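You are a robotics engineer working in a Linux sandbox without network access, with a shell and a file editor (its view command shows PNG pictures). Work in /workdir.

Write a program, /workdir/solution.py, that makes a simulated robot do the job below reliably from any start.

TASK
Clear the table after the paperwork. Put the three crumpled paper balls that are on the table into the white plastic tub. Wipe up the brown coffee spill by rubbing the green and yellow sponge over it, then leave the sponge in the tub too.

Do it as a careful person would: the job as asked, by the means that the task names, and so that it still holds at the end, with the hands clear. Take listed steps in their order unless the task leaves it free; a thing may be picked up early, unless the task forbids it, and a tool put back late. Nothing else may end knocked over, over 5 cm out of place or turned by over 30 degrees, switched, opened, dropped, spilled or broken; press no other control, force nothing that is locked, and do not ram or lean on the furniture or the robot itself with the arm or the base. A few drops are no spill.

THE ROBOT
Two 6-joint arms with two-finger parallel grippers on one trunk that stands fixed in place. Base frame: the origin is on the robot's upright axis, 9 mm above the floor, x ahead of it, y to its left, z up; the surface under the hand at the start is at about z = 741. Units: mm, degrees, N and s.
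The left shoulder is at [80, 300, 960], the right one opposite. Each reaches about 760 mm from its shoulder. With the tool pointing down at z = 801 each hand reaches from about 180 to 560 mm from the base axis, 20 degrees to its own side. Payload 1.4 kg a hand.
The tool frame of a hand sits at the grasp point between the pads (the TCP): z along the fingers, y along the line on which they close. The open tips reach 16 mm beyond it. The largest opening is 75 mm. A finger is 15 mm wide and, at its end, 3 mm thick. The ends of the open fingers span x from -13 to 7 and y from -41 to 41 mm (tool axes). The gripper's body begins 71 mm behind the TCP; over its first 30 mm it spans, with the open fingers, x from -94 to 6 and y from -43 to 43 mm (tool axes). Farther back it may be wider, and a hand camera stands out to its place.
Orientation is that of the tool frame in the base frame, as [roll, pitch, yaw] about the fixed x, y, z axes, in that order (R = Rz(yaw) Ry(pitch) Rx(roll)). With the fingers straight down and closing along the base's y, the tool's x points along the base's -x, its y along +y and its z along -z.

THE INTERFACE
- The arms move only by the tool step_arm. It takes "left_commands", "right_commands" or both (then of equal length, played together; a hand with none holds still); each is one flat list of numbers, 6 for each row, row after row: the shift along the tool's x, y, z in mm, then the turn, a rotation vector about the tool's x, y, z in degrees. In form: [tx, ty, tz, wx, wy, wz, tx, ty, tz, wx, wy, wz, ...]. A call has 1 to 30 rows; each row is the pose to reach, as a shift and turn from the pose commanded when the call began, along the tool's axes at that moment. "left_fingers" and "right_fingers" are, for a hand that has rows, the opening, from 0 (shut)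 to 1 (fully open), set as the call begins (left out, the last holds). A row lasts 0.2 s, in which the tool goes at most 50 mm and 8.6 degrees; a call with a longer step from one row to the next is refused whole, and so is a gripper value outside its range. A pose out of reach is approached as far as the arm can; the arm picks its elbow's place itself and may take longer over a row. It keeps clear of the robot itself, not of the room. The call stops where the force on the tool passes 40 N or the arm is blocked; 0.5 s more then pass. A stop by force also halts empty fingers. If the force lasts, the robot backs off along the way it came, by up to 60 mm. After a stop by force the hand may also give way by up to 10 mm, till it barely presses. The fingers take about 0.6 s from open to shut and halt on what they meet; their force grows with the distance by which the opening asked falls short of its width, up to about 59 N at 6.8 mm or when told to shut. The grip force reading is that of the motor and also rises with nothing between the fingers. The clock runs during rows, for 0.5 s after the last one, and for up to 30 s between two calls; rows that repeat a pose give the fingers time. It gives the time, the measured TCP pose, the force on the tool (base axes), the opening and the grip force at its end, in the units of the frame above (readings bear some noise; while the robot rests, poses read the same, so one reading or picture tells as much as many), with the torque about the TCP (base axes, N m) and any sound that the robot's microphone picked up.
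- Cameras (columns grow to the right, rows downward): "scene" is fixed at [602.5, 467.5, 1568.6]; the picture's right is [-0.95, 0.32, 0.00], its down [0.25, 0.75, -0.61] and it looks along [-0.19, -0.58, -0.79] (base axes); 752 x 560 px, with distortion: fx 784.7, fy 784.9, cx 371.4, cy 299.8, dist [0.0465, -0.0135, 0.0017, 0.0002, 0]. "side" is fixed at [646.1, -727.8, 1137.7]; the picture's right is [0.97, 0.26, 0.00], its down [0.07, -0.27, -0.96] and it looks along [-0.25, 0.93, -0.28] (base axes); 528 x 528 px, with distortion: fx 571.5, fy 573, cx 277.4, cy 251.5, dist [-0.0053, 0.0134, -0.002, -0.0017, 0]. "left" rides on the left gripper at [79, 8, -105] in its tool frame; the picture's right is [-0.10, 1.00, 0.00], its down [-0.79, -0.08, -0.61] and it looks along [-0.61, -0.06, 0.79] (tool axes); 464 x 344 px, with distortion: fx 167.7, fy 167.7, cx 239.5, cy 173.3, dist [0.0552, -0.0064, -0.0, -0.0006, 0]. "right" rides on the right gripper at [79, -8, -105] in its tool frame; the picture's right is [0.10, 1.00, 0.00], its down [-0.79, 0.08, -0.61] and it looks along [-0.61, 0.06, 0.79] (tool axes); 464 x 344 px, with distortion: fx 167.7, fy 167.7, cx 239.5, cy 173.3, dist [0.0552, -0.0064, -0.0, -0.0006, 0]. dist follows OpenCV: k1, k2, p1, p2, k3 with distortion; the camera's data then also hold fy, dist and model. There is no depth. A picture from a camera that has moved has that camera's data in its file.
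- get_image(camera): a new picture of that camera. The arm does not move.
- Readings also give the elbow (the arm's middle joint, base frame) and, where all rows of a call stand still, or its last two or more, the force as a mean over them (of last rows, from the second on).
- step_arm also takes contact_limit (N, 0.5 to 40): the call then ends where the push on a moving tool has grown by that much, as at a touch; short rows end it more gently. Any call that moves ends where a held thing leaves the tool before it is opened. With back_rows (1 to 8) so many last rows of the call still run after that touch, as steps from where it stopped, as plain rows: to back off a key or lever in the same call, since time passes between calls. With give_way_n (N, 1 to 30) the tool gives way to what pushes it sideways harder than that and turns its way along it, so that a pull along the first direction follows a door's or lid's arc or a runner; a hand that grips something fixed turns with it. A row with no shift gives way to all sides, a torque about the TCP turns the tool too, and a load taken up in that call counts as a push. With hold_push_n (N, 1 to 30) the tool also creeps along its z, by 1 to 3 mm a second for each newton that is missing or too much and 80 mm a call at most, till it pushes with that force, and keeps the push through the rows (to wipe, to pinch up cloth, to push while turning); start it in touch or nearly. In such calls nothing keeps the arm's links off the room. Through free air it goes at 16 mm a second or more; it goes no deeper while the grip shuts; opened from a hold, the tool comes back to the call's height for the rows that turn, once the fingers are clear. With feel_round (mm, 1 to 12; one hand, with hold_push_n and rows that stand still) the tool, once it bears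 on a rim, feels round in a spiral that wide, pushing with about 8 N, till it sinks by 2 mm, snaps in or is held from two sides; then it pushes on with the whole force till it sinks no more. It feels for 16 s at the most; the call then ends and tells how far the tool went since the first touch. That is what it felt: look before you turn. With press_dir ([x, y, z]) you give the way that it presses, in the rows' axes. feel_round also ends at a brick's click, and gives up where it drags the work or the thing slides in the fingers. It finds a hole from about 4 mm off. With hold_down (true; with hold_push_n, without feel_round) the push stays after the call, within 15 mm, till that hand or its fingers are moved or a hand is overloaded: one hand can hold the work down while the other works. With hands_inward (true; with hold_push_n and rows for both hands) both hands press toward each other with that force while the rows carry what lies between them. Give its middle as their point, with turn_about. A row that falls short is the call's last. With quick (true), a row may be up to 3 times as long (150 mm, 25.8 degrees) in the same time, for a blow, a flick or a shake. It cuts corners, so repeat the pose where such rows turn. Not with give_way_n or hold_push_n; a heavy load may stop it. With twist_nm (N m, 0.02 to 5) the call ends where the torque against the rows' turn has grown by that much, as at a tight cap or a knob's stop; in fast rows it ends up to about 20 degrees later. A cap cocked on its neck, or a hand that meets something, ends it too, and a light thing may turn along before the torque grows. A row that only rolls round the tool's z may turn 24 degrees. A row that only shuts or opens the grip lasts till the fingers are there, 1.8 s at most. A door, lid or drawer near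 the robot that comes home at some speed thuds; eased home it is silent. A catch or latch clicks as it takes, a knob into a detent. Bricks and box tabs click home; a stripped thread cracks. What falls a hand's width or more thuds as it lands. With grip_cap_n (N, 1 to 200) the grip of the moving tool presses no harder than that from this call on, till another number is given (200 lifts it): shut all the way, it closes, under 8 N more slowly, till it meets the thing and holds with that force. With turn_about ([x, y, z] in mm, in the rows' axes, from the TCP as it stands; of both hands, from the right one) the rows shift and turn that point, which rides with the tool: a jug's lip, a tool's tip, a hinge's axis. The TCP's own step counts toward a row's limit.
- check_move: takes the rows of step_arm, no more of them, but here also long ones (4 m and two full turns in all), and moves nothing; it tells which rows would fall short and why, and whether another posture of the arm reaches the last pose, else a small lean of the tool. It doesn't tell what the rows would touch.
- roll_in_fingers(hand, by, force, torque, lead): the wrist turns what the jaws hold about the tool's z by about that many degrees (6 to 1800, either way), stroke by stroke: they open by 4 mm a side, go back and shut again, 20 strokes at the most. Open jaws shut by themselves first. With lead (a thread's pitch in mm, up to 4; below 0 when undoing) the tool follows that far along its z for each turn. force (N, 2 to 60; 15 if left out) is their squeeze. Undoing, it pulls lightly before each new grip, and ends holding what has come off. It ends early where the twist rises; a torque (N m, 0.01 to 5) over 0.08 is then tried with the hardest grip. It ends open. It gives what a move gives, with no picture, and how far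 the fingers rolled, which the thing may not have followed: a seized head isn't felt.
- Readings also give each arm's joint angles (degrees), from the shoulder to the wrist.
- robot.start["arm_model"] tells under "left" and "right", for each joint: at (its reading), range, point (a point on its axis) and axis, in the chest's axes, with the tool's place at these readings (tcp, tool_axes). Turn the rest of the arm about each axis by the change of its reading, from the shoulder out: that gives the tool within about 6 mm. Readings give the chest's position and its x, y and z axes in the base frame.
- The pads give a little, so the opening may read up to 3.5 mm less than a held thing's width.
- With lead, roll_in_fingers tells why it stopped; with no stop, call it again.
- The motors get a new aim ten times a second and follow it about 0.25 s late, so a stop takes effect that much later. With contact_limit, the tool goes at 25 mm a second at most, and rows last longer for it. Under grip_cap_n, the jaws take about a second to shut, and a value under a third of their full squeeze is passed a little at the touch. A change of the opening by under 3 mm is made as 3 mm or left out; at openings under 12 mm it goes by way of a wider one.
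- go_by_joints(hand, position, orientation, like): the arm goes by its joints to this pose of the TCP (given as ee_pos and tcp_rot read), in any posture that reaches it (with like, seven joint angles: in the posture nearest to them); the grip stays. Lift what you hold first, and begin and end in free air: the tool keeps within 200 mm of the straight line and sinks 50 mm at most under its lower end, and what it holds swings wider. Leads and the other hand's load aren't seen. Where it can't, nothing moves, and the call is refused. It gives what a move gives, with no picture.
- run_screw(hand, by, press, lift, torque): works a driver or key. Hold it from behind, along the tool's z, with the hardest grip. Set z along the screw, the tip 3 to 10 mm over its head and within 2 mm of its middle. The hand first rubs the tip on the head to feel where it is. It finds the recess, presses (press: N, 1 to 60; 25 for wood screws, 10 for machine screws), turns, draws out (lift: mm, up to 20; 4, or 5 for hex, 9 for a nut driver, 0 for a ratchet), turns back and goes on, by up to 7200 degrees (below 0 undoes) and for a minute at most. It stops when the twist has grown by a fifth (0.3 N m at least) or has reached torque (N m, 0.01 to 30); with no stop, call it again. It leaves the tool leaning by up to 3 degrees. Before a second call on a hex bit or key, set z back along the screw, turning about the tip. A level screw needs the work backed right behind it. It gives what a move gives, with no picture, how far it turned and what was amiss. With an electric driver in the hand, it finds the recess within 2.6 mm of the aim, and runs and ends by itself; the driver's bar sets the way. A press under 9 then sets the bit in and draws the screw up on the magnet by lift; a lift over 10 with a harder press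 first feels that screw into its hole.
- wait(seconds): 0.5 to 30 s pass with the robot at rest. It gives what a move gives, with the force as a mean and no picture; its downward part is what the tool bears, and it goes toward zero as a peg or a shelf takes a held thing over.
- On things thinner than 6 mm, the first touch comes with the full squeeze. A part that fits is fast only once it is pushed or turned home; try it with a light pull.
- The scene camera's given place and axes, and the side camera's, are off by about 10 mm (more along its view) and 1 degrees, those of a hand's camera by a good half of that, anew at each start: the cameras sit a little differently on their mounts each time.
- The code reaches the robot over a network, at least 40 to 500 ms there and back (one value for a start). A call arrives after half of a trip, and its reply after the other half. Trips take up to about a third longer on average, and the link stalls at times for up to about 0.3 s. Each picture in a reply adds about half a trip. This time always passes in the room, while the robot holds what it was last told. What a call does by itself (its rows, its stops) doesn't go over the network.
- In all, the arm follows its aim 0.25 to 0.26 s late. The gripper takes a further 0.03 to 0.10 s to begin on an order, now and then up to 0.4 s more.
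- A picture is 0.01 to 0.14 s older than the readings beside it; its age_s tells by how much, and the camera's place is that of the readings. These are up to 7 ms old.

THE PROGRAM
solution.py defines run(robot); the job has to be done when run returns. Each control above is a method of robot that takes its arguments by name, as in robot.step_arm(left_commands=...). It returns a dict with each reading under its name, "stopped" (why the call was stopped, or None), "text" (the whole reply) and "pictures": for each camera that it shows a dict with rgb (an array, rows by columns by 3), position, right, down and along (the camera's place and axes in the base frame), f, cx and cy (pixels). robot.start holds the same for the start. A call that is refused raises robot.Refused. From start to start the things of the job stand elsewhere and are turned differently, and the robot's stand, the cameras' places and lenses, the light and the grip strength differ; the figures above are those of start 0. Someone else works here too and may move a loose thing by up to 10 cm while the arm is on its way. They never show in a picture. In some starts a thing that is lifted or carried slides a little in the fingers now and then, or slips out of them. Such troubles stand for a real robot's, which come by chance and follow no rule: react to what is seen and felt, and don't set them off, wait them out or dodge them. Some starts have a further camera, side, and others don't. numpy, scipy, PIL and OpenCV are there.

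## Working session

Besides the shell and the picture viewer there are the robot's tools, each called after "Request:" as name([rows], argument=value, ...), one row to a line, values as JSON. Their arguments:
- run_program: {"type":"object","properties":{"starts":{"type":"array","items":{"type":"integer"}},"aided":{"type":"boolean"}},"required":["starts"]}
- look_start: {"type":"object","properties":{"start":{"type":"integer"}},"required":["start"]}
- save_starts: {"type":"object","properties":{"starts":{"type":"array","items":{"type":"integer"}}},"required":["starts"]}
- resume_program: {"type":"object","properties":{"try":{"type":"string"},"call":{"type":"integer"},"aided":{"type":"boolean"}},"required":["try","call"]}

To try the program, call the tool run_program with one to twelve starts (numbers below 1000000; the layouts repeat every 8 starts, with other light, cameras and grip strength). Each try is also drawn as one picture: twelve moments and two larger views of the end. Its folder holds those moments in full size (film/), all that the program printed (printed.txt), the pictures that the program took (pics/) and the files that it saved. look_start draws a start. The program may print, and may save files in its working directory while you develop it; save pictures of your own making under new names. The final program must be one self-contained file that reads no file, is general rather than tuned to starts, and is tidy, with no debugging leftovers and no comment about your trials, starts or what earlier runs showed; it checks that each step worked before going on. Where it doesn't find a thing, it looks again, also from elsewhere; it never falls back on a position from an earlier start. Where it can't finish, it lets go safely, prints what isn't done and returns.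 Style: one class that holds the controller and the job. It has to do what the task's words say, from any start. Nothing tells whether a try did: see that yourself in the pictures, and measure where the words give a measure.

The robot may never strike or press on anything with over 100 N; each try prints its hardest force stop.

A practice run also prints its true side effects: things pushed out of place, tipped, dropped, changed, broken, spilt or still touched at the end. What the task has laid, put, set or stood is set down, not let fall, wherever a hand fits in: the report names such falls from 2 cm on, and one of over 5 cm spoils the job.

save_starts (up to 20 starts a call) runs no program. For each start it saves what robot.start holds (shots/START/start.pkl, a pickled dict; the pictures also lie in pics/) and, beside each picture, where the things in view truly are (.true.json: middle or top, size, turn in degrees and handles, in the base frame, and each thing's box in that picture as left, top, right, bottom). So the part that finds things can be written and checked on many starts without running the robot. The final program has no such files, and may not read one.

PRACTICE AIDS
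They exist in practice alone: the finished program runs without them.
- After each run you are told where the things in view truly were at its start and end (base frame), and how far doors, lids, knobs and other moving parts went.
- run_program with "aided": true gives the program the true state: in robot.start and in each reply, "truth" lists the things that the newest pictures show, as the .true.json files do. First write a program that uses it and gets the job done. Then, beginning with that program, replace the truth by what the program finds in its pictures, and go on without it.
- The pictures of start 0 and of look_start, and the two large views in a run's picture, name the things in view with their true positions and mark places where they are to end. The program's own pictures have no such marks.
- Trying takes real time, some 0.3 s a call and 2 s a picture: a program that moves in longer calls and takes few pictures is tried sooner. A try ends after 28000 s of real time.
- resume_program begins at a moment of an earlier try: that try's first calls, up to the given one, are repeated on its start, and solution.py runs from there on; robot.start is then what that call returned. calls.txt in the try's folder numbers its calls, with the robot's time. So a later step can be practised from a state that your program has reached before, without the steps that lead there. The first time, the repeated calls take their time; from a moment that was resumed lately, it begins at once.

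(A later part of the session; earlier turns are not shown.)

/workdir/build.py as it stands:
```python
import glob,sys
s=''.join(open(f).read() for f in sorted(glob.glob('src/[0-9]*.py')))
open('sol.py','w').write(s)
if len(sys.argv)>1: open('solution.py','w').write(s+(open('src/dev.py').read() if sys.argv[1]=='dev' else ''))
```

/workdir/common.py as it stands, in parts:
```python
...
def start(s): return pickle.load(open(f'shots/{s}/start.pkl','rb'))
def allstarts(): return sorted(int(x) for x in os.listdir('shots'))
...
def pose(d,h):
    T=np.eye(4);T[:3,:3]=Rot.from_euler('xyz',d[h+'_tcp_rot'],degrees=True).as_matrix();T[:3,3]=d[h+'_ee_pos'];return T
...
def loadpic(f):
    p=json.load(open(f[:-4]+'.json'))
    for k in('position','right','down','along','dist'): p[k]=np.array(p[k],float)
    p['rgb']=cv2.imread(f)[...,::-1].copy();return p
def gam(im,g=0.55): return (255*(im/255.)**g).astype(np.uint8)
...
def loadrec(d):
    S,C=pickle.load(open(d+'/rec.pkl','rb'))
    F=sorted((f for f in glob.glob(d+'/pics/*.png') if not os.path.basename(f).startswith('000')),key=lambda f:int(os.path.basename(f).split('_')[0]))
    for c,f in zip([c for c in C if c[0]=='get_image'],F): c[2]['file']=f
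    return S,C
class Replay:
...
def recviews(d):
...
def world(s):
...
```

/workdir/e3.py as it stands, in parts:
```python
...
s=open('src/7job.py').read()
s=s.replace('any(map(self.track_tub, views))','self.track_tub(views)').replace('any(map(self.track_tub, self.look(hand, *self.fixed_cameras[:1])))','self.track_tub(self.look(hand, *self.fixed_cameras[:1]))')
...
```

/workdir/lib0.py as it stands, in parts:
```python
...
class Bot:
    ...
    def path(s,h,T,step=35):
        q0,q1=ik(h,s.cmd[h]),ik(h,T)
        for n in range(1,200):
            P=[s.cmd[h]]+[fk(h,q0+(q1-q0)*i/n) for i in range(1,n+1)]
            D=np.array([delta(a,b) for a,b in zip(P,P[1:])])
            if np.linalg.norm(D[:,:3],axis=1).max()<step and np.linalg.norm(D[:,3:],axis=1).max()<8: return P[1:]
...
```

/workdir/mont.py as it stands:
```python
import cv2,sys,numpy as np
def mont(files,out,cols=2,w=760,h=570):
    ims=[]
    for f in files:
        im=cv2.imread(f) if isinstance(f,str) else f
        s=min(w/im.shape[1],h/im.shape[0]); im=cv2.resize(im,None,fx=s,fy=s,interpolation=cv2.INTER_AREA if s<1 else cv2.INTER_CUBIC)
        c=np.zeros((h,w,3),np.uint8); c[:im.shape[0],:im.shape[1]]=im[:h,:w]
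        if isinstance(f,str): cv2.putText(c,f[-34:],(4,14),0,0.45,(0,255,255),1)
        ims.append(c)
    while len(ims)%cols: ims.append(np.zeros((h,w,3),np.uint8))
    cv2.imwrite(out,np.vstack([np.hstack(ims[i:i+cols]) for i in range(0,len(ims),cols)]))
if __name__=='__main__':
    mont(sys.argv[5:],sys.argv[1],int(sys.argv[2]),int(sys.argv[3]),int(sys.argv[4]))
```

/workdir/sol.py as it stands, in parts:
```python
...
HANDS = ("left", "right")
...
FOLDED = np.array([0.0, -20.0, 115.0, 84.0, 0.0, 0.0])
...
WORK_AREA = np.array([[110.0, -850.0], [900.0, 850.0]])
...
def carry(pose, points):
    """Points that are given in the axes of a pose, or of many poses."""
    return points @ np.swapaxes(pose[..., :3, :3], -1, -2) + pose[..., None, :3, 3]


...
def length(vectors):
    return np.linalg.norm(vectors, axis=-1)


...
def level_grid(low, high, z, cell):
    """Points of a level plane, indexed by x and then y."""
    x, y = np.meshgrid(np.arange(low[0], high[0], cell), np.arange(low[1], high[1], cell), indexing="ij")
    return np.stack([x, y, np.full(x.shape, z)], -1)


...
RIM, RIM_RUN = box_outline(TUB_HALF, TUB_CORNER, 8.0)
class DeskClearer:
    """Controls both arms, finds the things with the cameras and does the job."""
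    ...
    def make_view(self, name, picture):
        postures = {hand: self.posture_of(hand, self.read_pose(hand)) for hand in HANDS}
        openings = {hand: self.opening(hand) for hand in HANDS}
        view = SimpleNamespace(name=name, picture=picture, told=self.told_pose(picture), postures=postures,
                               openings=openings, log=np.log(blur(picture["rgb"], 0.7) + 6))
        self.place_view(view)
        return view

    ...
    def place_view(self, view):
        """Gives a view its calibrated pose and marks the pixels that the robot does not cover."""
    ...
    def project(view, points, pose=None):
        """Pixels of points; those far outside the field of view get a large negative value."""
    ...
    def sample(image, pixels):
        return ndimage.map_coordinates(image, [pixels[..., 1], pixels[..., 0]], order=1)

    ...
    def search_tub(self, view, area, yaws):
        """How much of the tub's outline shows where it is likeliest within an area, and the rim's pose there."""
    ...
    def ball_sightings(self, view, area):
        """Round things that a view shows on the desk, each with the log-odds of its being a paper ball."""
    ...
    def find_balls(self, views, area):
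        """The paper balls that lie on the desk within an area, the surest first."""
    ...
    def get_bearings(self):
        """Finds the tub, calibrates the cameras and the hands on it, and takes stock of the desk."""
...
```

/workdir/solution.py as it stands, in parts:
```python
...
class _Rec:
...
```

```bash
cd /workdir && ls runs | tail -12; ./lg 011_start124 170 | head -75
```

```text
009_start40
009_start8
010_start10
010_start48
010_start59
010_start7
011_start105
011_start109
011_start110
011_start115
011_start124
011_start130
#33 calibrate -> {'right', 'scene', 'left', 'side'} (360 154 852|5 t0){'left': [-3.8, -7.8, -1.5, -5.9, -0.6, 5.0], 'right': [3.9, 6.8, -0.7, -1.6, -1.0, -1.1]}
#33 take_stock -> None [B(484 -44 776) v16.0, B(701 139 777) v9.0, B(541 -213 777) v7.5, S(275 -59 770|164 t0) s0.9][ 426 -160 755]
#33 plan r(487 -43 779|31 t15) c0.2 T3.3 
#33 plan l(490 -48 779|-29 t35) c0.6 T0.4 
#33 plan l(711 137 785|-14 t58) c3.7 T3.5 
#33 plan r cinf Tinf 
#33 plan r(544 -215 780|-30 t20) c1.5 T4.7 
#33 plan l(551 -209 792|-7 t62) c12.9 T12.6 
#36 refind [left, scene] -> B(486 -44 777) v3.7 
#36 plan l(492 -47 780|-29 t35) c0.6 T0.4 
#39 close_look left B(486 -44 777) v3.7 -> (483 -42 774) 
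#44 fing left 0 16.0 w=37.8 f=12.4 tool (489 -45 776|-29 t36) trail [-2 1 -7] F[0.7, 1.4, 1.5]
#46 pick_up left B(484 -44 776) v16.0 -> True Blg[ 6 0 -2]
#55 fing left 60.0 w=60.2 f=0.1 tool (279 148 782|4 t5) trail [-2 0 -6] F[2.0, 0.4, 4.6]
#58 set_down (280 148 779|4 t5) 45 -> B(273 148 795|4 t0) 
#58 plan l(711 137 785|-14 t58) c3.7 T5.7 
#58 plan r cinf Tinf 
#58 plan r(544 -215 780|-30 t20) c1.5 T3.9 
#58 plan l(539 -225 792|-67 t63) c12.8 T14.7 
#62 refind [right, scene] -> None 
#62 pick_up right B(541 -213 777) v7.5 -> False None
#62 plan l(711 137 785|-14 t58) c3.7 T5.8 
#62 plan r cinf Tinf 
#66 refind [left, scene] -> B(699 141 777) v4.1 
#66 plan l(709 139 785|-14 t58) c3.6 T5.6 
#69 close_look left B(699 141 777) v4.1 -> (696 145 772) 
#74 fing left 0 16.0 w=33.6 f=11.6 tool (705 144 778|-14 t59) trail [-1 1 -8] F[-9.5, 2.0, 2.6]
#76 pick_up left B(701 139 777) v9.0 -> True Blg[10 0 -5]
#85 fing left 60.0 w=60.2 f=0.0 tool (341 168 780|-71 t21) trail [-2 4 -5] F[-1.0, -0.2, 2.5]
#88 set_down (339 172 779|-72 t20) 45 -> B(345 171 793|-72 t0) 
#91 balls_in_tub left -> 2 
#91 count_in_tub kind3 -> 2 
#108 take_stock -> None [B(538 -210 777) v7.2, S(273 -54 770|165 t0) s0.8][ 426 -160 755]
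#108 plan r(543 -208 780|21 t25) c1.5 T3.7 
#108 plan l(534 -220 793|-87 t61) c10.2 T13.4 
#111 refind [right, scene] -> None 
#111 pick_up right B(538 -210 777) v7.2 -> False None
#115 balls_in_tub left -> 2 
#115 count_in_tub kind3 -> 2 
#132 take_stock -> None [B(538 -211 777) v5.2, S(273 -54 770|165 t0) s0.8][ 426 -160 755]
#132 plan r(543 -209 780|21 t25) c1.0 T3.2 
#132 plan l(549 -206 792|-7 t63) c9.9 T13.0 
#136 refind [left, scene] -> B(541 -209 777) v2.6 
#136 plan l(552 -204 792|-7 t63) c10.3 T13.4 
#139 close_look left B(541 -209 777) v2.6 -> (537 -213 774) 
#144 fing left 0 16.0 w=0.0 f=40.8 tool (553 -211 797|-7 t66) trail [ -7 2 -16] F[-3.1, 4.8, 0.8]
#147 pick_up left B(538 -211 777) v5.2 -> False None
#147 plan r(542 -211 782|20 t25) c1.3 T3.3 
#147 plan l(533 -223 790|-87 t61) c11.5 T14.7 
#150 refind [left, scene] -> B(538 -218 777) v1.9 
#150 plan l(548 -213 792|-7 t63) c10.2 T13.3 
#153 close_look left B(538 -218 777) v1.9 -> (536 -219 776) 
#158 fing left 0 16.0 w=0.6 f=0.0 tool (548 -215 789|-7 t64) trail [-3 -1 -4] F[-4.8, 5.6, 1.1]
#161 pick_up left B(537 -213 774) v2.6 -> False None
#161 plan r(540 -218 779|20 t20) c1.2 T3.7 
#161 plan l(547 -214 791|-7 t63) c11.3 T14.5 
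#166 refind [right, scene] -> None 
#166 pick_up right B(536 -219 776) v1.9 -> False None
#170 balls_in_tub left -> 2 
#170 count_in_tub kind3 -> 2 
#189 take_stock -> None [B(529 -231 777) v5.7, S(273 -54 770|165 t0) s0.8][ 426 -160 755]
#189 plan r(532 -230 780|18 t15) c0.2 T2.9 
#189 plan l(540 -228 792|-19 t63) c10.4 T13.6 
#193 refind [left, scene] -> B(532 -234 777) v1.7 
#193 plan l(543 -231 792|-19 t63) c11.3 T14.5 
#196 close_look left B(532 -234 777) v1.7 -> (532 -232 776) 
#201 fing left 0 16.0 w=0.0 f=0.0 tool (545 -231 790|-19 t64) trail [-4 0 -7] F[-2.6, 2.9, 0.4]
#204 pick_up left B(529 -231 777) v5.7 -> False None
#204 plan r(535 -231 779|18 t15) c0.3 T3.1 
#204 plan l(544 -229 791|-18 t63) c12.2 T15.3 
#209 refind [right, scene] -> B(518 -228 777) v1.4 
#209 plan r(520 -227 780|39 t10) c0.1 T3.2 
#212 close_look right B(518 -228 777) v1.4 -> (519 -229 777) 
#217 fing right 0 16.0 w=39.2 f=11.8 tool (520 -227 779|39 t10) trail [-2 0 -6] F[-1.1, -0.7, 1.2]
#219 pick_up right B(532 -232 776) v1.7 -> True Brg[3 0 1]
```

```bash
cd /workdir && cat common.py t26.py show.py; ls runs/011_start124
```

```text
import json,glob,pickle,numpy as np,os
def truth(s):
    th={}
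    for f in glob.glob(f'shots/{s}/pics/*.true.json'):
        for t in json.load(open(f))['things']:
            th[(t['name'],tuple(t['centre']))]=t
    return list(th.values())
def start(s): return pickle.load(open(f'shots/{s}/start.pkl','rb'))
def allstarts(): return sorted(int(x) for x in os.listdir('shots'))
from scipy.spatial.transform import Rotation as Rot
from scipy.optimize import least_squares
def camR(p): return np.array([p['right'],p['down'],p['along']],float).T
def proj(p,X,R=None,C=None):
    R=camR(p) if R is None else R; C=np.array(p['position']) if C is None else C
    Y=(np.asarray(X,float)-C)@R; x=Y[...,0]/Y[...,2]; y=Y[...,1]/Y[...,2]
    k1,k2,p1,p2,k3=p.get('dist',[0]*5); r2=x*x+y*y; g=1+k1*r2+k2*r2*r2+k3*r2**3
    return np.stack([p['f']*(x*g+2*p1*x*y+p2*(r2+2*x*x))+p['cx'],p.get('fy',p['f'])*(y*g+p1*(r2+2*y*y)+2*p2*x*y)+p['cy']],-1)
def corners(t):
    s=np.array(t['size'])/2
    c=np.array([[i,j,k] for i in(-1,1) for j in(-1,1) for k in(-1,1)])*s
    return Rot.from_euler('z',t['yaw'],degrees=True).apply(c)+t['centre']
def truecam(p,things,shape,prior=30.):
    U=[t for t in things if 'box' in t and 'size' in t and t.get('tilt',9)==0 and t['name']!='marker pen']
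    R0=camR(p);C0=np.array(p['position'],float)
    keep=[]
    for t in U:
        Y=(corners(t)-C0)@R0
        if (Y[:,2]>20).all() and (np.hypot(Y[:,0],Y[:,1])/Y[:,2]).max()<1.9: keep.append(t)
    B=[t for t in things if t['name']=='paper ball' and 'box' in t and 0<t['box'][0] and t['box'][2]<shape[1] and 0<t['box'][1] and t['box'][3]<shape[0]]
    def res(x):
        R=Rot.from_rotvec(np.radians(x[3:])).as_matrix()@R0; C=C0+x[:3]; r=[x[:3]/prior,x[3:]/10]
        for t in keep:
            u=proj(p,corners(t),R,C); r.append(np.r_[u.min(0),u.max(0)]-t['box'])
        for t in B:
            u=proj(p,corners(t),R,C); b=np.array(t['box']); r.append(0.5*((u.min(0)+u.max(0))/2-(b[:2]+b[2:])/2))
        return np.concatenate(r)
    s=least_squares(res,np.zeros(6),loss='soft_l1')
    sd=np.sqrt(np.diag(np.linalg.inv(s.jac.T@s.jac)))*0.5
    return s.x,len(keep),len(B),np.sqrt(np.mean(s.fun[6:]**2)) if len(s.fun)>6 else 0,sd
def pose(d,h):
    T=np.eye(4);T[:3,:3]=Rot.from_euler('xyz',d[h+'_tcp_rot'],degrees=True).as_matrix();T[:3,3]=d[h+'_ee_pos'];return T
import cv2
def loadpic(f):
    p=json.load(open(f[:-4]+'.json'))
    for k in('position','right','down','along','dist'): p[k]=np.array(p[k],float)
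    p['rgb']=cv2.imread(f)[...,::-1].copy();return p
def gam(im,g=0.55): return (255*(im/255.)**g).astype(np.uint8)
def loadrun(d):
    L=pickle.load(open(d+'/log.pkl','rb'))
    F=sorted((f for f in glob.glob(d+'/pics/*.png') if not os.path.basename(f).startswith('000')),key=lambda f:int(os.path.basename(f).split('_')[0]))
    for e,f in zip(L,F): e['file']=f;e['pic']=loadpic(f)
    return L
def shot(s):
    from sol import DeskClearer,SimpleNamespace
    d=start(s);J=DeskClearer(SimpleNamespace(start=d));J.tub,out=pickle.load(open(f'cal/s{s}.pkl','rb'));J.desk=J.tub[2,3]-98
    for n,(e,w) in out.items(): J.error[n]=e;J.white[n]=w
    return J,[J.make_view(n,d['pictures'][n]) for n in out]
def patch(J,v,c,ext=45,n=60):
    from sol import unit,UP
    r=unit(np.array(c,float)-v.pose[:3,3]);a=unit(np.cross(r,UP));b=np.cross(r,a);t=np.linspace(-ext,ext,n)
    u=J.project(v,c+t[None,:,None]*a+t[:,None,None]*b).astype(np.float32)
    im=cv2.remap(v.picture['rgb'],u[...,0],u[...,1],cv2.INTER_LINEAR)
    return np.clip((im+6.)*np.exp(-J.white[v.name])-6,0,255).astype(np.uint8)[...,::-1]
def loadrec(d):
    S,C=pickle.load(open(d+'/rec.pkl','rb'))
    F=sorted((f for f in glob.glob(d+'/pics/*.png') if not os.path.basename(f).startswith('000')),key=lambda f:int(os.path.basename(f).split('_')[0]))
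    for c,f in zip([c for c in C if c[0]=='get_image'],F): c[2]['file']=f
    return S,C
class Replay:
    "feeds a recorded run back; stops when the calls differ in kind"
    class Refused(Exception): pass
    def __init__(s,d): s.start,s.C=loadrec(d);s.n=0
    def __getattr__(s,name):
        def f(**kw):
            c=s.C[s.n];s.n+=1
            assert c[0]==name and kw.get('camera')==c[1].get('camera'),(s.n,name,c[0])
            return dict(c[2],pictures={kw['camera']:loadpic(c[2]['file'])} if name=='get_image' else {})
        return f
def recviews(d):
    "calibrated controller and all views of a recorded run (cached calibration)"
    from sol import DeskClearer,SimpleNamespace,HANDS,WORK_AREA
    S,C=loadrec(d);J=DeskClearer(SimpleNamespace(start=S));V=[]
    n0=int([l for l in open(d+'/log.txt') if ' calibrate ' in l][0][1:].split('-')[0])
    for n,c in enumerate(C,1):
        if c[0]=='get_image': v=J.make_view(c[1]['camera'],loadpic(c[2]['file']));v.n=n;v.truth=c[2].get('truth');v.file=c[2]['file'];V.append(v)
        elif 'left_ee_pos' in c[2]: J.reading=c[2]
    V0=[v for v in V if v.n<=n0]
    if os.path.exists(d+'/cal.pkl'): J.tub,J.desk,J.error,J.white,J.mount=pickle.load(open(d+'/cal.pkl','rb'))
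    else:
        J.tub=max((J.search_tub(v,WORK_AREA,np.arange(0,180,3)) for v in V0 if v.name not in HANDS),key=lambda r:r[0])[1]
        for h in HANDS: J.calibrate_mount(h,[v for v in V0 if v.name==h])
        for v in V0: J.place_view(v)
        J.calibrate(V0);pickle.dump((J.tub,J.desk,J.error,J.white,J.mount),open(d+'/cal.pkl','wb'))
    for v in V: J.place_view(v)
    return J,V,V0
def world(s):
    "controller whose map is the truth of a start"
    from sol import DeskClearer,SimpleNamespace,frame,turn,BALL,SPONGE,level_grid,WORK_AREA,outside_box,within
    J=DeskClearer(SimpleNamespace(start=start(s)));G=level_grid(*WORK_AREA,0,4.);J.clutter=np.full(G.shape[:2],500.)
    for t in truth(s):
        P=frame(np.array(t.get('centre',[0,0,0]),float),turn('z',t.get('yaw',0)))
        if t['name']=='white tub': J.desk=P[2,3]-50;P[2,3]+=47;J.tub=P
        elif t['name']=='paper ball': J.loose.append(SimpleNamespace(kind=BALL,pose=frame(P[:3,3]),size=t['size']))
        elif t['name']=='sponge': J.loose.append(SimpleNamespace(kind=SPONGE,pose=P))
        elif 'size' in t and 'page' not in t['name']: J.clutter=np.minimum(J.clutter,outside_box(within(P,G),np.array(t['size'])/2,0))
    return J
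# every ball grasp: estimate minus truth (radial, lateral), true centre from the read TCP (radial, lateral, up), outcome
from common import *
from sol import *
import sys,re
np.set_printoptions(precision=0,suppress=True,linewidth=200)
for d in sorted(sum((glob.glob('runs/'+a+'*') for a in sys.argv[2:]),[])):
    S,C=loadrec(d);L=open(d+'/log.txt').read().split('\n');J=DeskClearer(SimpleNamespace(start=S))
    E=eval(re.search(r"\{'left': \[.*",[l for l in L if ' calibrate ' in l][0])[0])
    for l in L:
        if m:=re.search(r'refind .*scene.*-> B\((\S+) (\S+) (\d+)',l): est=np.array(m.groups(),float)
        if m:=re.match(r'#\d+-(\d+) set_fingers (\w+) 0 16',l):
            n,h=int(m[1]),m[2];T=pose(C[n-1][2],h)
            B=[np.array(t['centre']) for c in C[n-10:n] for t in c[2].get('truth') or [] if t['name']=='paper ball' and c[0]=='get_image']
            if not B: continue
            b=min(B,key=lambda b:length(b-T[:3,3]));R=turn('z',J.azimuth(h,b));r=length((b-J.shoulder[h])[:2])
            if r>float(sys.argv[1]): print(d[5:],n,h[0],'p%+.1f r%.0f t%.0f'%(E[h][3],r,np.degrees(np.arccos(-T[2,2]))),'est',(est-E[h][:3]-b)@R,'ball',(b-T[:3,3])@R,'w',C[n-1][2][h+'_grip_width'],C[n+1][2].get(h+'_grip_width'))
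# show.py run:call,call run:call ...  -> v/a.png with true things drawn through the calibrated camera
from common import *
from sol import *
from mont import mont
import sys
I=[]
for a in sys.argv[1:]:
    d,ns=a.split(':');J,V,_=recviews('runs/'+d)
    for n in map(int,ns.split(',')):
        v=[v for v in V if v.n<=n][-1];im=gam(v.picture['rgb'][...,::-1],.65).copy()
        for t in v.truth or []:
            if t['name'] in('paper ball','sponge'): cv2.drawMarker(im,tuple(J.project(v,np.array([t['centre']]))[0].round().astype(int)),(0,0,255),0,8)
        cv2.putText(im,f'{d[4:]} {v.n}',(4,14),0,.5,(0,255,255));I.append(im)
mont(I,'v/a.png',min(4,len(I)),400,297)
cal.pkl
calls.txt
film
film.png
log.txt
pics
printed.txt
rec.pkl
solution.py
```

```bash
cd /workdir && python build.py && python show.py 011_start124:61,62,110,165 && ./lg 011_start109 | grep refind
```

```text
#37 refind [left, scene] -> B(482 20 779) v1.3 
#63 refind [right, scene] -> None 
#67 refind [left, scene] -> B(609 167 779) v4.3 
#111 refind [left, scene] -> B(525 -79 779) v4.1 
#140 refind [right, scene] -> S(283 -37 772|56 t0) s1.0 
```

View /workdir/v/a.png

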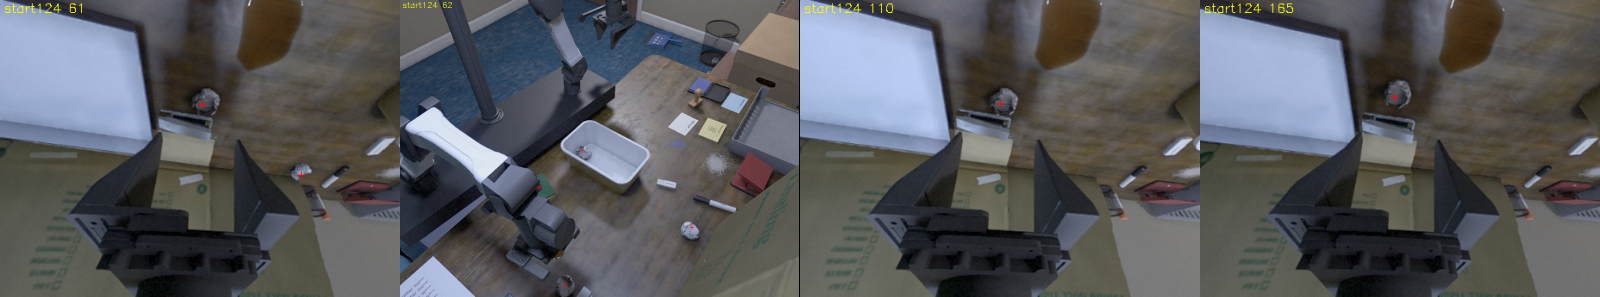

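```bash
cd /workdir && nproc && cat > t30.py <<'E'
# survey votes of true balls and false finds in all recorded runs
from common import *
from sol import *
from multiprocessing import Pool
def f(d):
    J,V,V0=recviews(d)
    T={(t['name'],tuple(t['centre'])) for v in V0 for t in v.truth or [] if 'centre' in t}
    o=[]
    for b in J.find_balls(V0,WORK_AREA):
        n,c=min(T,key=lambda t:length(np.array(t[1])-b.pose[:3,3]))
        o.append('%s:%.1f'%('B' if n=='paper ball' and length(np.array(c)-b.pose[:3,3])<35 else n,b.votes))
    return d[5:]+' '+' '.join(o)
D=[d for d in sorted(glob.glob('runs/*')) if os.path.exists(d+'/rec.pkl')]
with Pool(4) as p: print('\n'.join(p.map(f,D)))
E
time python t30.py
```

```text
2
007_start2 B:11.8 B:11.6 B:11.5
008_start0 B:16.1 B:11.7 B:11.0
008_start3 B:18.5 B:9.5 B:7.1
008_start34 B:12.5 B:8.6 B:7.7
008_start4 B:9.0 B:5.5 B:4.3
009_start27 B:17.1 B:8.6 B:7.1
009_start34 B:12.9 B:8.4 B:8.4
009_start40 B:15.4 B:12.6 B:9.0 paper ball:0.1
009_start8 B:13.0 B:10.2 B:6.8
010_start10 B:12.3 B:8.9 B:8.2
010_start48 B:15.0 B:12.6 B:9.2
010_start59 B:21.1 B:12.0 B:9.8
010_start7 B:15.4 B:14.0 B:10.6
011_start105 paper ball:12.2 B:8.6 paper ball:7.9 B:5.5 B:5.3 paper ball:0.1
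011_start109 B:12.8 B:12.2 B:10.1
011_start110 B:17.8 B:14.8 B:10.8
011_start115 B:13.9 B:9.2 B:7.5
011_start124 B:16.0 B:9.0 B:7.5
011_start130 B:13.4 B:11.9 B:10.0
real	0m47.768s
user	1m24.683s
sys	0m4.458s
```

```bash
cd /workdir && ./lg 011_start105 210 | grep -v ' plan ' | head -60; python - <<'E'
from common import *
from sol import *
np.set_printoptions(precision=0,suppress=True,linewidth=200)
J,V,V0=recviews('runs/011_start105')
print(J.error,J.tub[:3,3])
for v in V0:
    print(v.n,v.name,[(t['name'][:3],t['centre']) for t in v.truth if t['name'] in('white tub',)],[(s.middle[:2],round(s.odds)) for s in J.ball_sightings(v,WORK_AREA) if s.odds>0])
E
```

```text
#66 calibrate -> {'left', 'right'} (458 -109 853|141 t0){'left': [1.6, 0.4, -0.0, 2.2, -1.1, 0.6], 'right': [-1.9, -1.2, -1.2, -0.4, 1.9, 2.5]}
#66 take_stock [left, left, left, right, right] -> None [B(670 -353 777) v9.1, B(410 -390 778) v4.9, B(449 -465 778) v0.5, S(385 -261 771|35 t0) s0.9][ 282 -377 756]
#68 refind [right] -> B(411 -394 778) v2.6 
#71 close_look right B(411 -394 778) v2.6 -> (414 -392 778) 
#76 fing right 0 16.0 w=36.0 f=10.6 tool (414 -392 781|-45 t1) trail [-1 2 -4] F[-1.4, -1.1, 2.0]
#78 pick_up right B(410 -390 778) v4.9 -> True Brg[-1 0 2]
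#85 fing right 60.0 w=60.1 f=0.0 tool (396 -55 784|-34 t5) trail [-2 1 -4] F[-0.1, -0.3, 0.8]
#88 set_down (397 -56 785|-34 t5) 45 -> B(398 -56 783|-34 t0) 
#90 refind [right] -> B(451 -465 778) v2.7 
#93 close_look right B(451 -465 778) v2.7 -> (452 -463 778) 
#98 fing right 0 16.0 w=34.6 f=11.4 tool (451 -464 779|-33 t5) trail [-2 0 -5] F[-0.7, 1.1, 1.2]
#100 pick_up right B(448 -464 778) v2.1 -> True Brg[0 0 1]
#107 fing right 60.0 w=60.5 f=0.2 tool (421 -116 783|40 t11) trail [-3 0 -5] F[1.0, -0.9, 1.6]
#110 set_down (421 -117 784|41 t10) 45 -> B(422 -116 783|41 t0) 
#112 refind [right] -> B(676 -356 778) v1.2 
#115 close_look right B(676 -356 778) v1.2 -> (675 -355 777) 
#120 fing right 0 16.0 w=40.3 f=12.7 tool (684 -357 778|-15 t46) trail [-2 2 -8] F[-9.1, -0.4, 2.4]
#122 pick_up right B(670 -353 777) v9.1 -> True Brg[ 7 0 -5]
#129 fing right 60.0 w=59.4 f=0.1 tool (474 -117 781|-34 t10) trail [-3 -4 -9] F[0.4, 0.9, 2.6]
#132 set_down (472 -118 779|-34 t10) 45 -> B(467 -113 796|-34 t0) 
#134 balls_in_tub right -> 3 
#134 count_in_tub kind3 -> 3 
#134 stow kind3 -> True 
#136 refind [right] -> S(383 -261 771|35 t0) s1.0 
#139 close_look right S(383 -261 771|35 t0) s1.0 -> (381 -264 771|35 t0) 
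#144 fing right 0 14.0 w=34.9 f=9.0 tool (380 -268 780|35 t31) trail [-3 1 -3] F[0.3, -0.8, 2.9]
#146 pick_up right S(385 -261 771|35 t0) s0.9 -> True Srg[ 2 0 10]
#150 fing right 68.0 w=67.7 f=0.1 tool (408 -430 783|-27 t30) trail [-3 0 -6] F[0.1, 0.2, 2.3]
#153 set_down (407 -428 782|-27 t30) 20 -> S(413 -431 776|-27 t0) 
#153 relay [ 282 -377 756] -> None 
#155 refind [right] -> S(415 -434 771|152 t0) s1.0 
#158 close_look right S(415 -434 771|152 t0) s1.0 -> (417 -435 771|154 t0) 
#163 fing right 0 14.0 w=39.6 f=8.3 tool (417 -435 780|-26 t10) trail [-2 0 -4] F[-1.6, 0.6, 2.2]
#165 pick_up right S(413 -431 776|-27 t0) -> True Srg[1 0 9]
#169 fing right 68.0 w=67.7 f=0.1 tool (431 -370 783|2 t11) trail [-2 3 -7] F[-0.6, -0.2, 1.8]
#172 set_down (430 -370 781|3 t10) 20 -> S(430 -370 775|2 t0) 
#172 relay [ 282 -377 756] -> None 
#174 refind [right] -> S(428 -372 771) s1.0 
#177 close_look right S(428 -372 771) s1.0 -> (428 -370 771|1 t0) 
#182 fing right 0 14.0 w=42.5 f=8.8 tool (427 -369 782|1 t11) trail [-2 -1 -6] F[-0.9, 0.5, 2.0]
#184 pick_up right S(430 -370 775|2 t0) -> True Srg[-3 0 10]
#194 rub arr(12, 4, 4) -> None 
#198 coffee_left [right, right] -> arr(0, 3) 
#198 wipe -> True 
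#205 fing right 68.0 w=68.0 f=0.3 tool (500 -138 798|131 t1) trail [ -5 -3 -13] F[0.2, 0.9, 2.1]
 #208 heard:thud
#208 set_down (496 -141 793|131 t0) 45 -> S(501 -134 799|131 t0) 
#210 count_in_tub kind1 -> 1 
#210 stow kind1 -> True 
{'scene': array([0., 0., 0., 0., 0., 0.]), 'right': array([0., 0., 0., 0., 0., 0.]), 'left': array([0., 0., 0., 0., 0., 0.]), 'side': array([0., 0., 0., 0., 0., 0.])} [ 486. -578.  842.]
5 scene [('whi', [462.0, -106.0, 806.0])] [(array([ 474., -384.]), 5), (array([ 752., -350.]), 5)]
6 side [('whi', [462.0, -106.0, 806.0])] [(array([ 461., -382.]), 7), (array([ 488., -448.]), 7), (array([ 730., -347.]), 6)]
7 scene [('whi', [462.0, -106.0, 806.0])] [(array([ 474., -384.]), 5), (array([ 752., -349.]), 5)]
8 side [('whi', [462.0, -106.0, 806.0])] [(array([ 461., -383.]), 7), (array([ 485., -449.]), 6), (array([ 727., -347.]), 5)]
10 left [('whi', [462.0, -106.0, 806.0])] []
12 left [('whi', [462.0, -106.0, 806.0])] []
14 left [('whi', [462.0, -106.0, 806.0])] [(array([ 342., -611.]), 2), (array([ 426., -414.]), 5), (array([ 704., -383.]), 4)]
17 right [('whi', [462.0, -106.0, 806.0])] [(array([ 688., -374.]), 5)]
19 right [('whi', [462.0, -106.0, 806.0])] [(array([ 678., -367.]), 2)]
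21 right [('whi', [462.0, -106.0, 806.0])] []
23 scene [('whi', [462.0, -106.0, 806.0])] [(array([ 474., -384.]), 5), (array([ 753., -349.]), 5)]
24 side [('whi', [462.0, -106.0, 806.0])] [(array([ 460., -383.]), 7), (array([ 489., -448.]), 6), (array([ 727., -348.]), 5)]
26 left [('whi', [462.0, -106.0, 806.0])] []
28 left [('whi', [462.0, -106.0, 806.0])] []
30 left [('whi', [462.0, -106.0, 806.0])] [(array([ 694., -371.]), 4)]
33 right [('whi', [462.0, -106.0, 806.0])] []
35 right [('whi', [462.0, -106.0, 806.0])] [(array([ 685., -369.]), 3)]
37 right [('whi', [462.0, -106.0, 806.0])] [(array([ 674., -370.]), 3)]
40 left [('whi', [462.0, -106.0, 806.0])] [(array([ 344., -641.]), 5), (array([ 737., -441.]), 5)]
42 left [('whi', [462.0, -106.0, 806.0])] [(array([ 346., -660.]), 4), (array([ 427., -435.]), 1), (array([ 704., -382.]), 2), (array([ 743., -418.]), 1)]
44 left [('whi', [462.0, -106.0, 806.0])] [(array([ 341., -600.]), 3), (array([ 426., -409.]), 4), (array([ 720., -382.]), 1)]
46 left [('whi', [462.0, -106.0, 806.0])] [(array([ 419., -414.]), 5), (array([ 704., -394.]), 5)]
48 left [('whi', [462.0, -106.0, 806.0])] [(array([ 336., -636.]), 2), (array([ 715., -406.]), 4)]
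50 left [('whi', [462.0, -106.0, 806.0])] [(array([ 701., -391.]), 4)]
54 right [('whi', [462.0, -106.0, 806.0])] [(array([ 668., -366.]), 4)]
56 right [('whi', [462.0, -106.0, 806.0])] [(array([ 411., -403.]), 5), (array([ 441., -476.]), 2), (array([ 674., -381.]), 2)]
58 right [('whi', [462.0, -106.0, 806.0])] [(array([ 676., -381.]), 4)]
60 right [('whi', [462.0, -106.0, 806.0])] []
62 right [('whi', [462.0, -106.0, 806.0])] [(array([ 676., -378.]), 4)]
64 right [('whi', [462.0, -106.0, 806.0])] [(array([ 406., -402.]), 6), (array([ 679., -375.]), 5)]
```

```bash
cd /workdir && rm runs/011_start105/cal.pkl; cat mont.py; python - <<'E'
from common import *
from mont import mont
S,C=loadrec('runs/011_start105')
I=[cv2.imread(C[n-1][2]['file']) for n in (5,6,42,56)]
mont(I,'v/a.png',2,700,520)
E
```

```text
import cv2,sys,numpy as np
def mont(files,out,cols=2,w=760,h=570):
    ims=[]
    for f in files:
        im=cv2.imread(f) if isinstance(f,str) else f
        s=min(w/im.shape[1],h/im.shape[0]); im=cv2.resize(im,None,fx=s,fy=s,interpolation=cv2.INTER_AREA if s<1 else cv2.INTER_CUBIC)
        c=np.zeros((h,w,3),np.uint8); c[:im.shape[0],:im.shape[1]]=im[:h,:w]
        if isinstance(f,str): cv2.putText(c,f[-34:],(4,14),0,0.45,(0,255,255),1)
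        ims.append(c)
    while len(ims)%cols: ims.append(np.zeros((h,w,3),np.uint8))
    cv2.imwrite(out,np.vstack([np.hstack(ims[i:i+cols]) for i in range(0,len(ims),cols)]))
if __name__=='__main__':
    mont(sys.argv[5:],sys.argv[1],int(sys.argv[2]),int(sys.argv[3]),int(sys.argv[4]))
```

View /workdir/v/a.png

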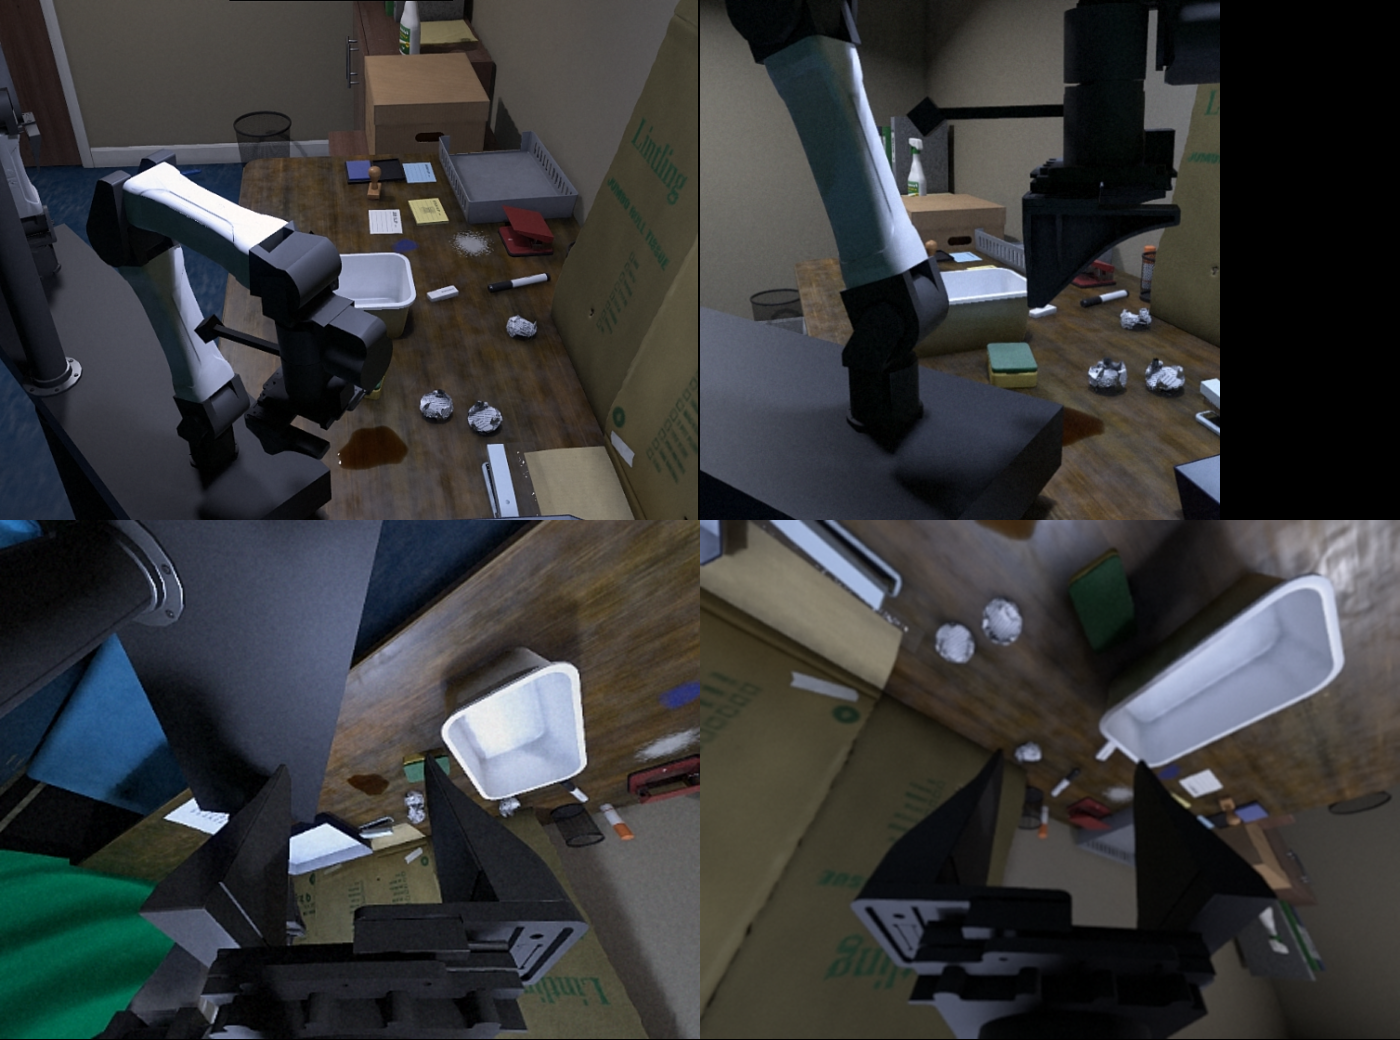

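```bash
cd /workdir && cat > t31.py <<'E'
from common import *
from sol import *
np.set_printoptions(precision=2,suppress=True,linewidth=200)
R=[]
for s in allstarts():
    J=world(s);p=J.robot.start['pictures']['scene'];v=J.make_view('scene',p);o=[]
    P=np.array([t.pose[:3,3] for t in J.loose])
    def vis(): return J.sample(v.free,J.project(v,carry(J.tub,RIM))).mean()
    o.append(vis())
    for az in (45,75,108):
        v.postures={h:FOLDED+[az*k,0,0,0,0,0] for h,k in zip(HANDS,(1,-1))};J.place_view(v);o.append(vis())
    R.append(o)
    if min(o[2:])<.9: print(s,np.round(p['position']),np.array(o))
print(np.mean(R,0))
S,C=loadrec('runs/011_start105');J=DeskClearer(SimpleNamespace(start=S));print(S['pictures']['scene']['position'])
for n,p in S['pictures'].items():
    sc,T=J.search_tub(J.make_view(n,p),WORK_AREA,np.arange(0,180,3));print(0,n,round(sc,2),T[:2,3])
for n,c in enumerate(C[:38],1):
    if c[0]=='get_image':
        sc,T=J.search_tub(J.make_view(c[1]['camera'],loadpic(c[2]['file'])),WORK_AREA,np.arange(0,180,3));print(n,c[1]['camera'],round(sc,2),T[:2,3],end=';')
    else: J.reading=c[2]
E
python t31.py
```

```text
9 [ -237. -1325.  1912.] [0.08 0.5  0.64 1.  ]
11 [  104. -1222.  1884.] [0.   0.41 0.79 1.  ]
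[0.73 0.97 0.99 1.  ]
[-233.9 -943.9 1650.5]
0 scene 0.48 [ 486. -578.]
0 right 0.31 [ 450. -150.]
0 left 0.39 [454. 210.]
0 side 0.35 [ 618. -410.]
5 scene 0.48 [ 486. -578.];6 side 0.35 [ 622. -410.];7 scene 0.48 [ 486. -578.];8 side 0.35 [ 618. -410.];10 left 0.34 [634. 370.];12 left 0.48 [778. 202.];14 left 0.57 [802. 166.];17 right 0.39 [ 350. -638.];19 right 0.46 [766.  42.];21 right 0.43 [466.   6.];23 scene 0.48 [ 486. -578.];24 side 0.34 [ 618. -410.];26 left 0.36 [422. 654.];28 left 0.55 [758. 230.];30 left 0.62 [ 474. -126.];33 right 0.37 [ 158. -806.];35 right 0.39 [878. -42.];37 right 0.44 [770.  66.];
```

```bash
cd /workdir && python - <<'E'
from common import *
from mont import mont
S,C=loadrec('runs/011_start105')
I=[gam(cv2.imread(C[n-1][2]['file']),.7) for n in (12,14,19,21,28,30,35,37)]
mont(I,'v/a.png',4,400,297)
E
```

```text
(no output)
```

View /workdir/v/a.png

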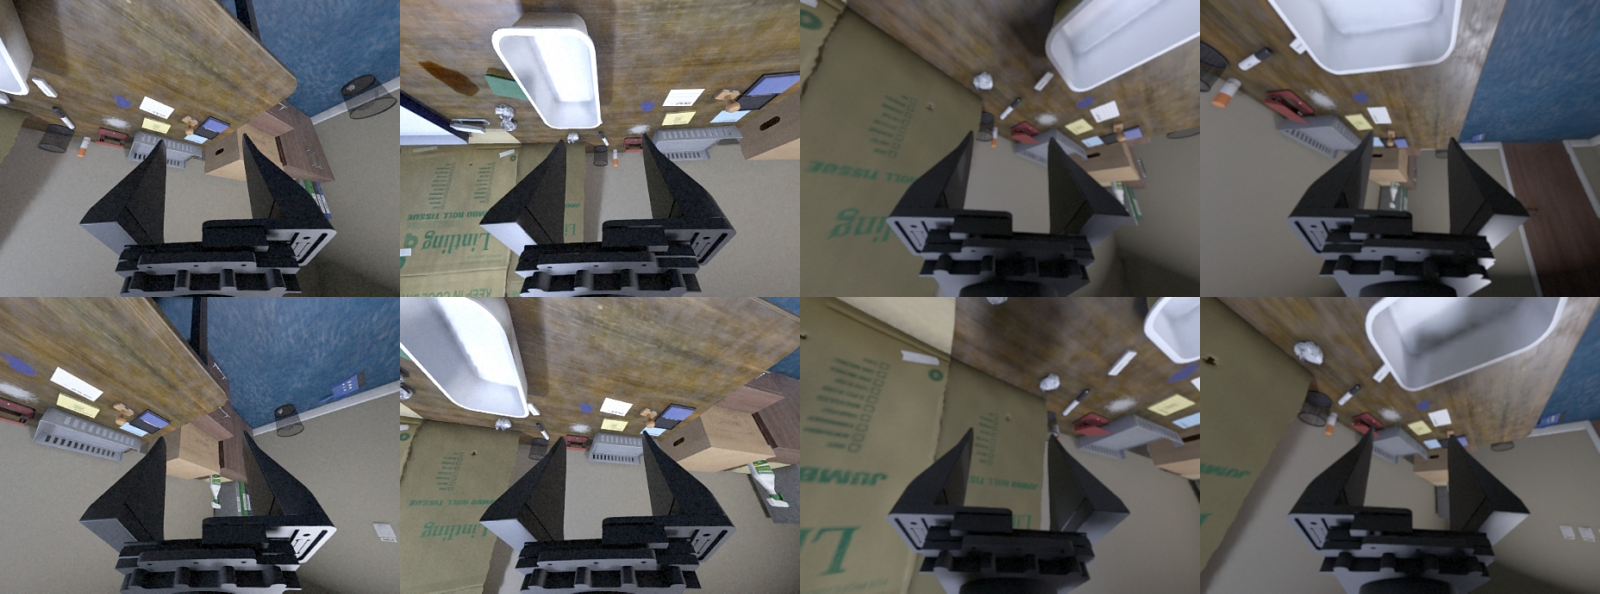

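```bash
cd /workdir && cat > t31.py <<'E'
from common import *
from sol import *
np.set_printoptions(precision=2,suppress=True,linewidth=200)
R=[]
SS=[(s,start(s)) for s in allstarts()]+[(d[-3:],loadrec(d)[0]) for d in glob.glob('runs/011*')]
G=level_grid([230,-450],[750,450],800,20.)
for s,S in SS:
    J=DeskClearer(SimpleNamespace(start=S));p=S['pictures']['scene'];v=J.make_view('scene',p);o=[]
    for az in (75,90,105):
        v.postures={h:FOLDED+[az*k,0,0,0,0,0] for h,k in zip(HANDS,(1,-1))};J.place_view(v);o.append(J.sample(1-v.free,J.project(v,G)).mean())
    R.append(o)
    if max(o)>.08: print(s,np.round(p['position']),np.array(o))
print(np.mean(R,0))
E
python t31.py; python -c "
from common import *
print(start(0)['arm_model']['left']['range'],start(0)['arm_model']['right']['range'])"
```

```text
9 [ -237. -1325.  1912.] [0.36 0.24 0.11]
57 [    7. -1075.  1691.] [0.21 0.05 0.  ]
105 [-234. -944. 1650.] [0.71 0.58 0.38]
[0.02 0.01 0.01]
[[-148.0, 173.0], [-88.0, 118.0], [0.0, 0.0], [2.0, 175.0], [-88.0, 88.0], [2.0, 178.0], [-118.0, 118.0]] [[-148.0, 173.0], [-88.0, 118.0], [0.0, 0.0], [2.0, 175.0], [-88.0, 88.0], [2.0, 178.0], [-118.0, 118.0]]
```

```bash
cd /workdir && ./lg 011_start105 150 | sed -n '/stow kind3/,/wipe ->/p' | grep plan; for s in 110 124 130; do ./lg 011_start$s 150 | sed -n '/stow kind3/,$p' | grep 'plan\|pick_up\|set_down' | tr '\n' ';'; grep calibrate runs/011_start$s/log.txt | grep -o '([-0-9 ]*|[-0-9]* t0)'; done; cat > t32.py <<'E'
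from common import *
from sol import *
np.set_printoptions(precision=1,suppress=True,linewidth=200)
import importlib.util
sp=importlib.util.spec_from_file_location('old','runs/011_start105/solution.py');old=importlib.util.module_from_spec(sp);sp.loader.exec_module(old)
J=old.DeskClearer(old._Rec(Replay('runs/011_start105')));J.get_bearings()
pickle.dump((J.tub,J.desk,J.error,J.white,J.mount),open('runs/011_start105/cal.pkl','wb'))
pickle.dump((J.spill,J.clutter),open('v/s105.pkl','wb'))
E
python t32.py
```

```text
#134 plan r(386 -261 781|35 t40) c4.2 T14.7 
#134 plan l cinf Tinf 
#136 plan r(380 -265 781|35 t30) c5.9 T16.4 
#153 plan r(413 -432 786|-27 t10) c0.0 T10.6 
#153 plan l cinf Tinf 
#155 plan r(415 -434 781|-28 t10) c0.0 T10.6 
#172 plan r(430 -368 784|2 t14) c3.4 T8.9 
#172 plan l cinf Tinf 
#174 plan r(427 -371 781|-0 t11) c2.6 T8.1 
#112 plan l(400 33 768|-39 t41) c7.1 T7.2 ;#112 plan r(400 35 765|-39 t11) c1.3 T5.2 ;#116 plan r(401 41 765|-40 t11) c1.5 T5.0 ;#126 pick_up right S(400 36 756|141 t0) s1.0 -> True Srg[ 3 0 10];#158 set_down (331 -9 767|29 t10) 20 -> S(331 -8 760|29 t0) ;#158 plan r(331 -8 770|29 t0) c0.0 T9.0 ;#158 plan l(331 -8 770|29 t20) c0.6 T0.6 ;#163 plan l(327 -16 766|30 t20) c0.6 T0.7 ;#173 pick_up left S(331 -8 760|29 t0) -> True Slg[4 0 8];#185 set_down (488 216 774|2 t25) 45 -> S(489 216 765|2 t0) ;(432 218 838|3 t0)
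#236 plan r(272 -54 780|-15 t10) c0.1 T3.1 ;#236 plan l(273 -53 783|-15 t5) c5.5 T15.2 ;#240 plan r(273 -57 780|-15 t10) c0.1 T3.1 ;#250 pick_up right S(273 -54 770|165 t0) s0.8 -> True Srg[-3 0 9];#282 set_down (308 -50 781|-4 t10) 20 -> S(311 -49 773|-4 t0) ;#282 plan r(311 -49 783|-4 t10) c0.4 T4.9 ;#282 plan l(311 -49 783|-4 t10) c0.3 T1.7 ;#287 plan l(311 -56 780|-2 t10) c0.3 T1.6 ;#297 pick_up left S(311 -49 773|-4 t0) -> True Slg[2 0 7];#309 set_down (415 162 790|-71 t20) 45 -> S(414 162 781|-71 t0) ;(360 154 852|5 t0)
#116 plan r(290 -120 785|24 t0) c0.6 T3.4 ;#116 plan l(288 -119 788|-156 t41) c6.5 T7.1 ;#120 plan r(291 -121 785|25 t0) c0.5 T3.2 ;#130 pick_up right S(290 -120 775|24 t0) s1.0 -> True Srg[ 1 0 10];#151 set_down (391 -10 787|-6 t0) 20 -> S(392 -10 781|-6 t0) ;#151 plan r(393 -10 791|-6 t20) c0.2 T2.4 ;#151 plan l(393 -10 791|-6 t20) c0.2 T0.4 ;#156 plan l(390 7 785|-10 t11) c1.8 T2.4 ;#166 pick_up left S(392 -10 781|-6 t0) -> True Slg[2 0 7];#178 set_down (401 174 794|-84 t20) 45 -> S(403 174 787|-84 t0) ;(357 167 857|5 t0)
```

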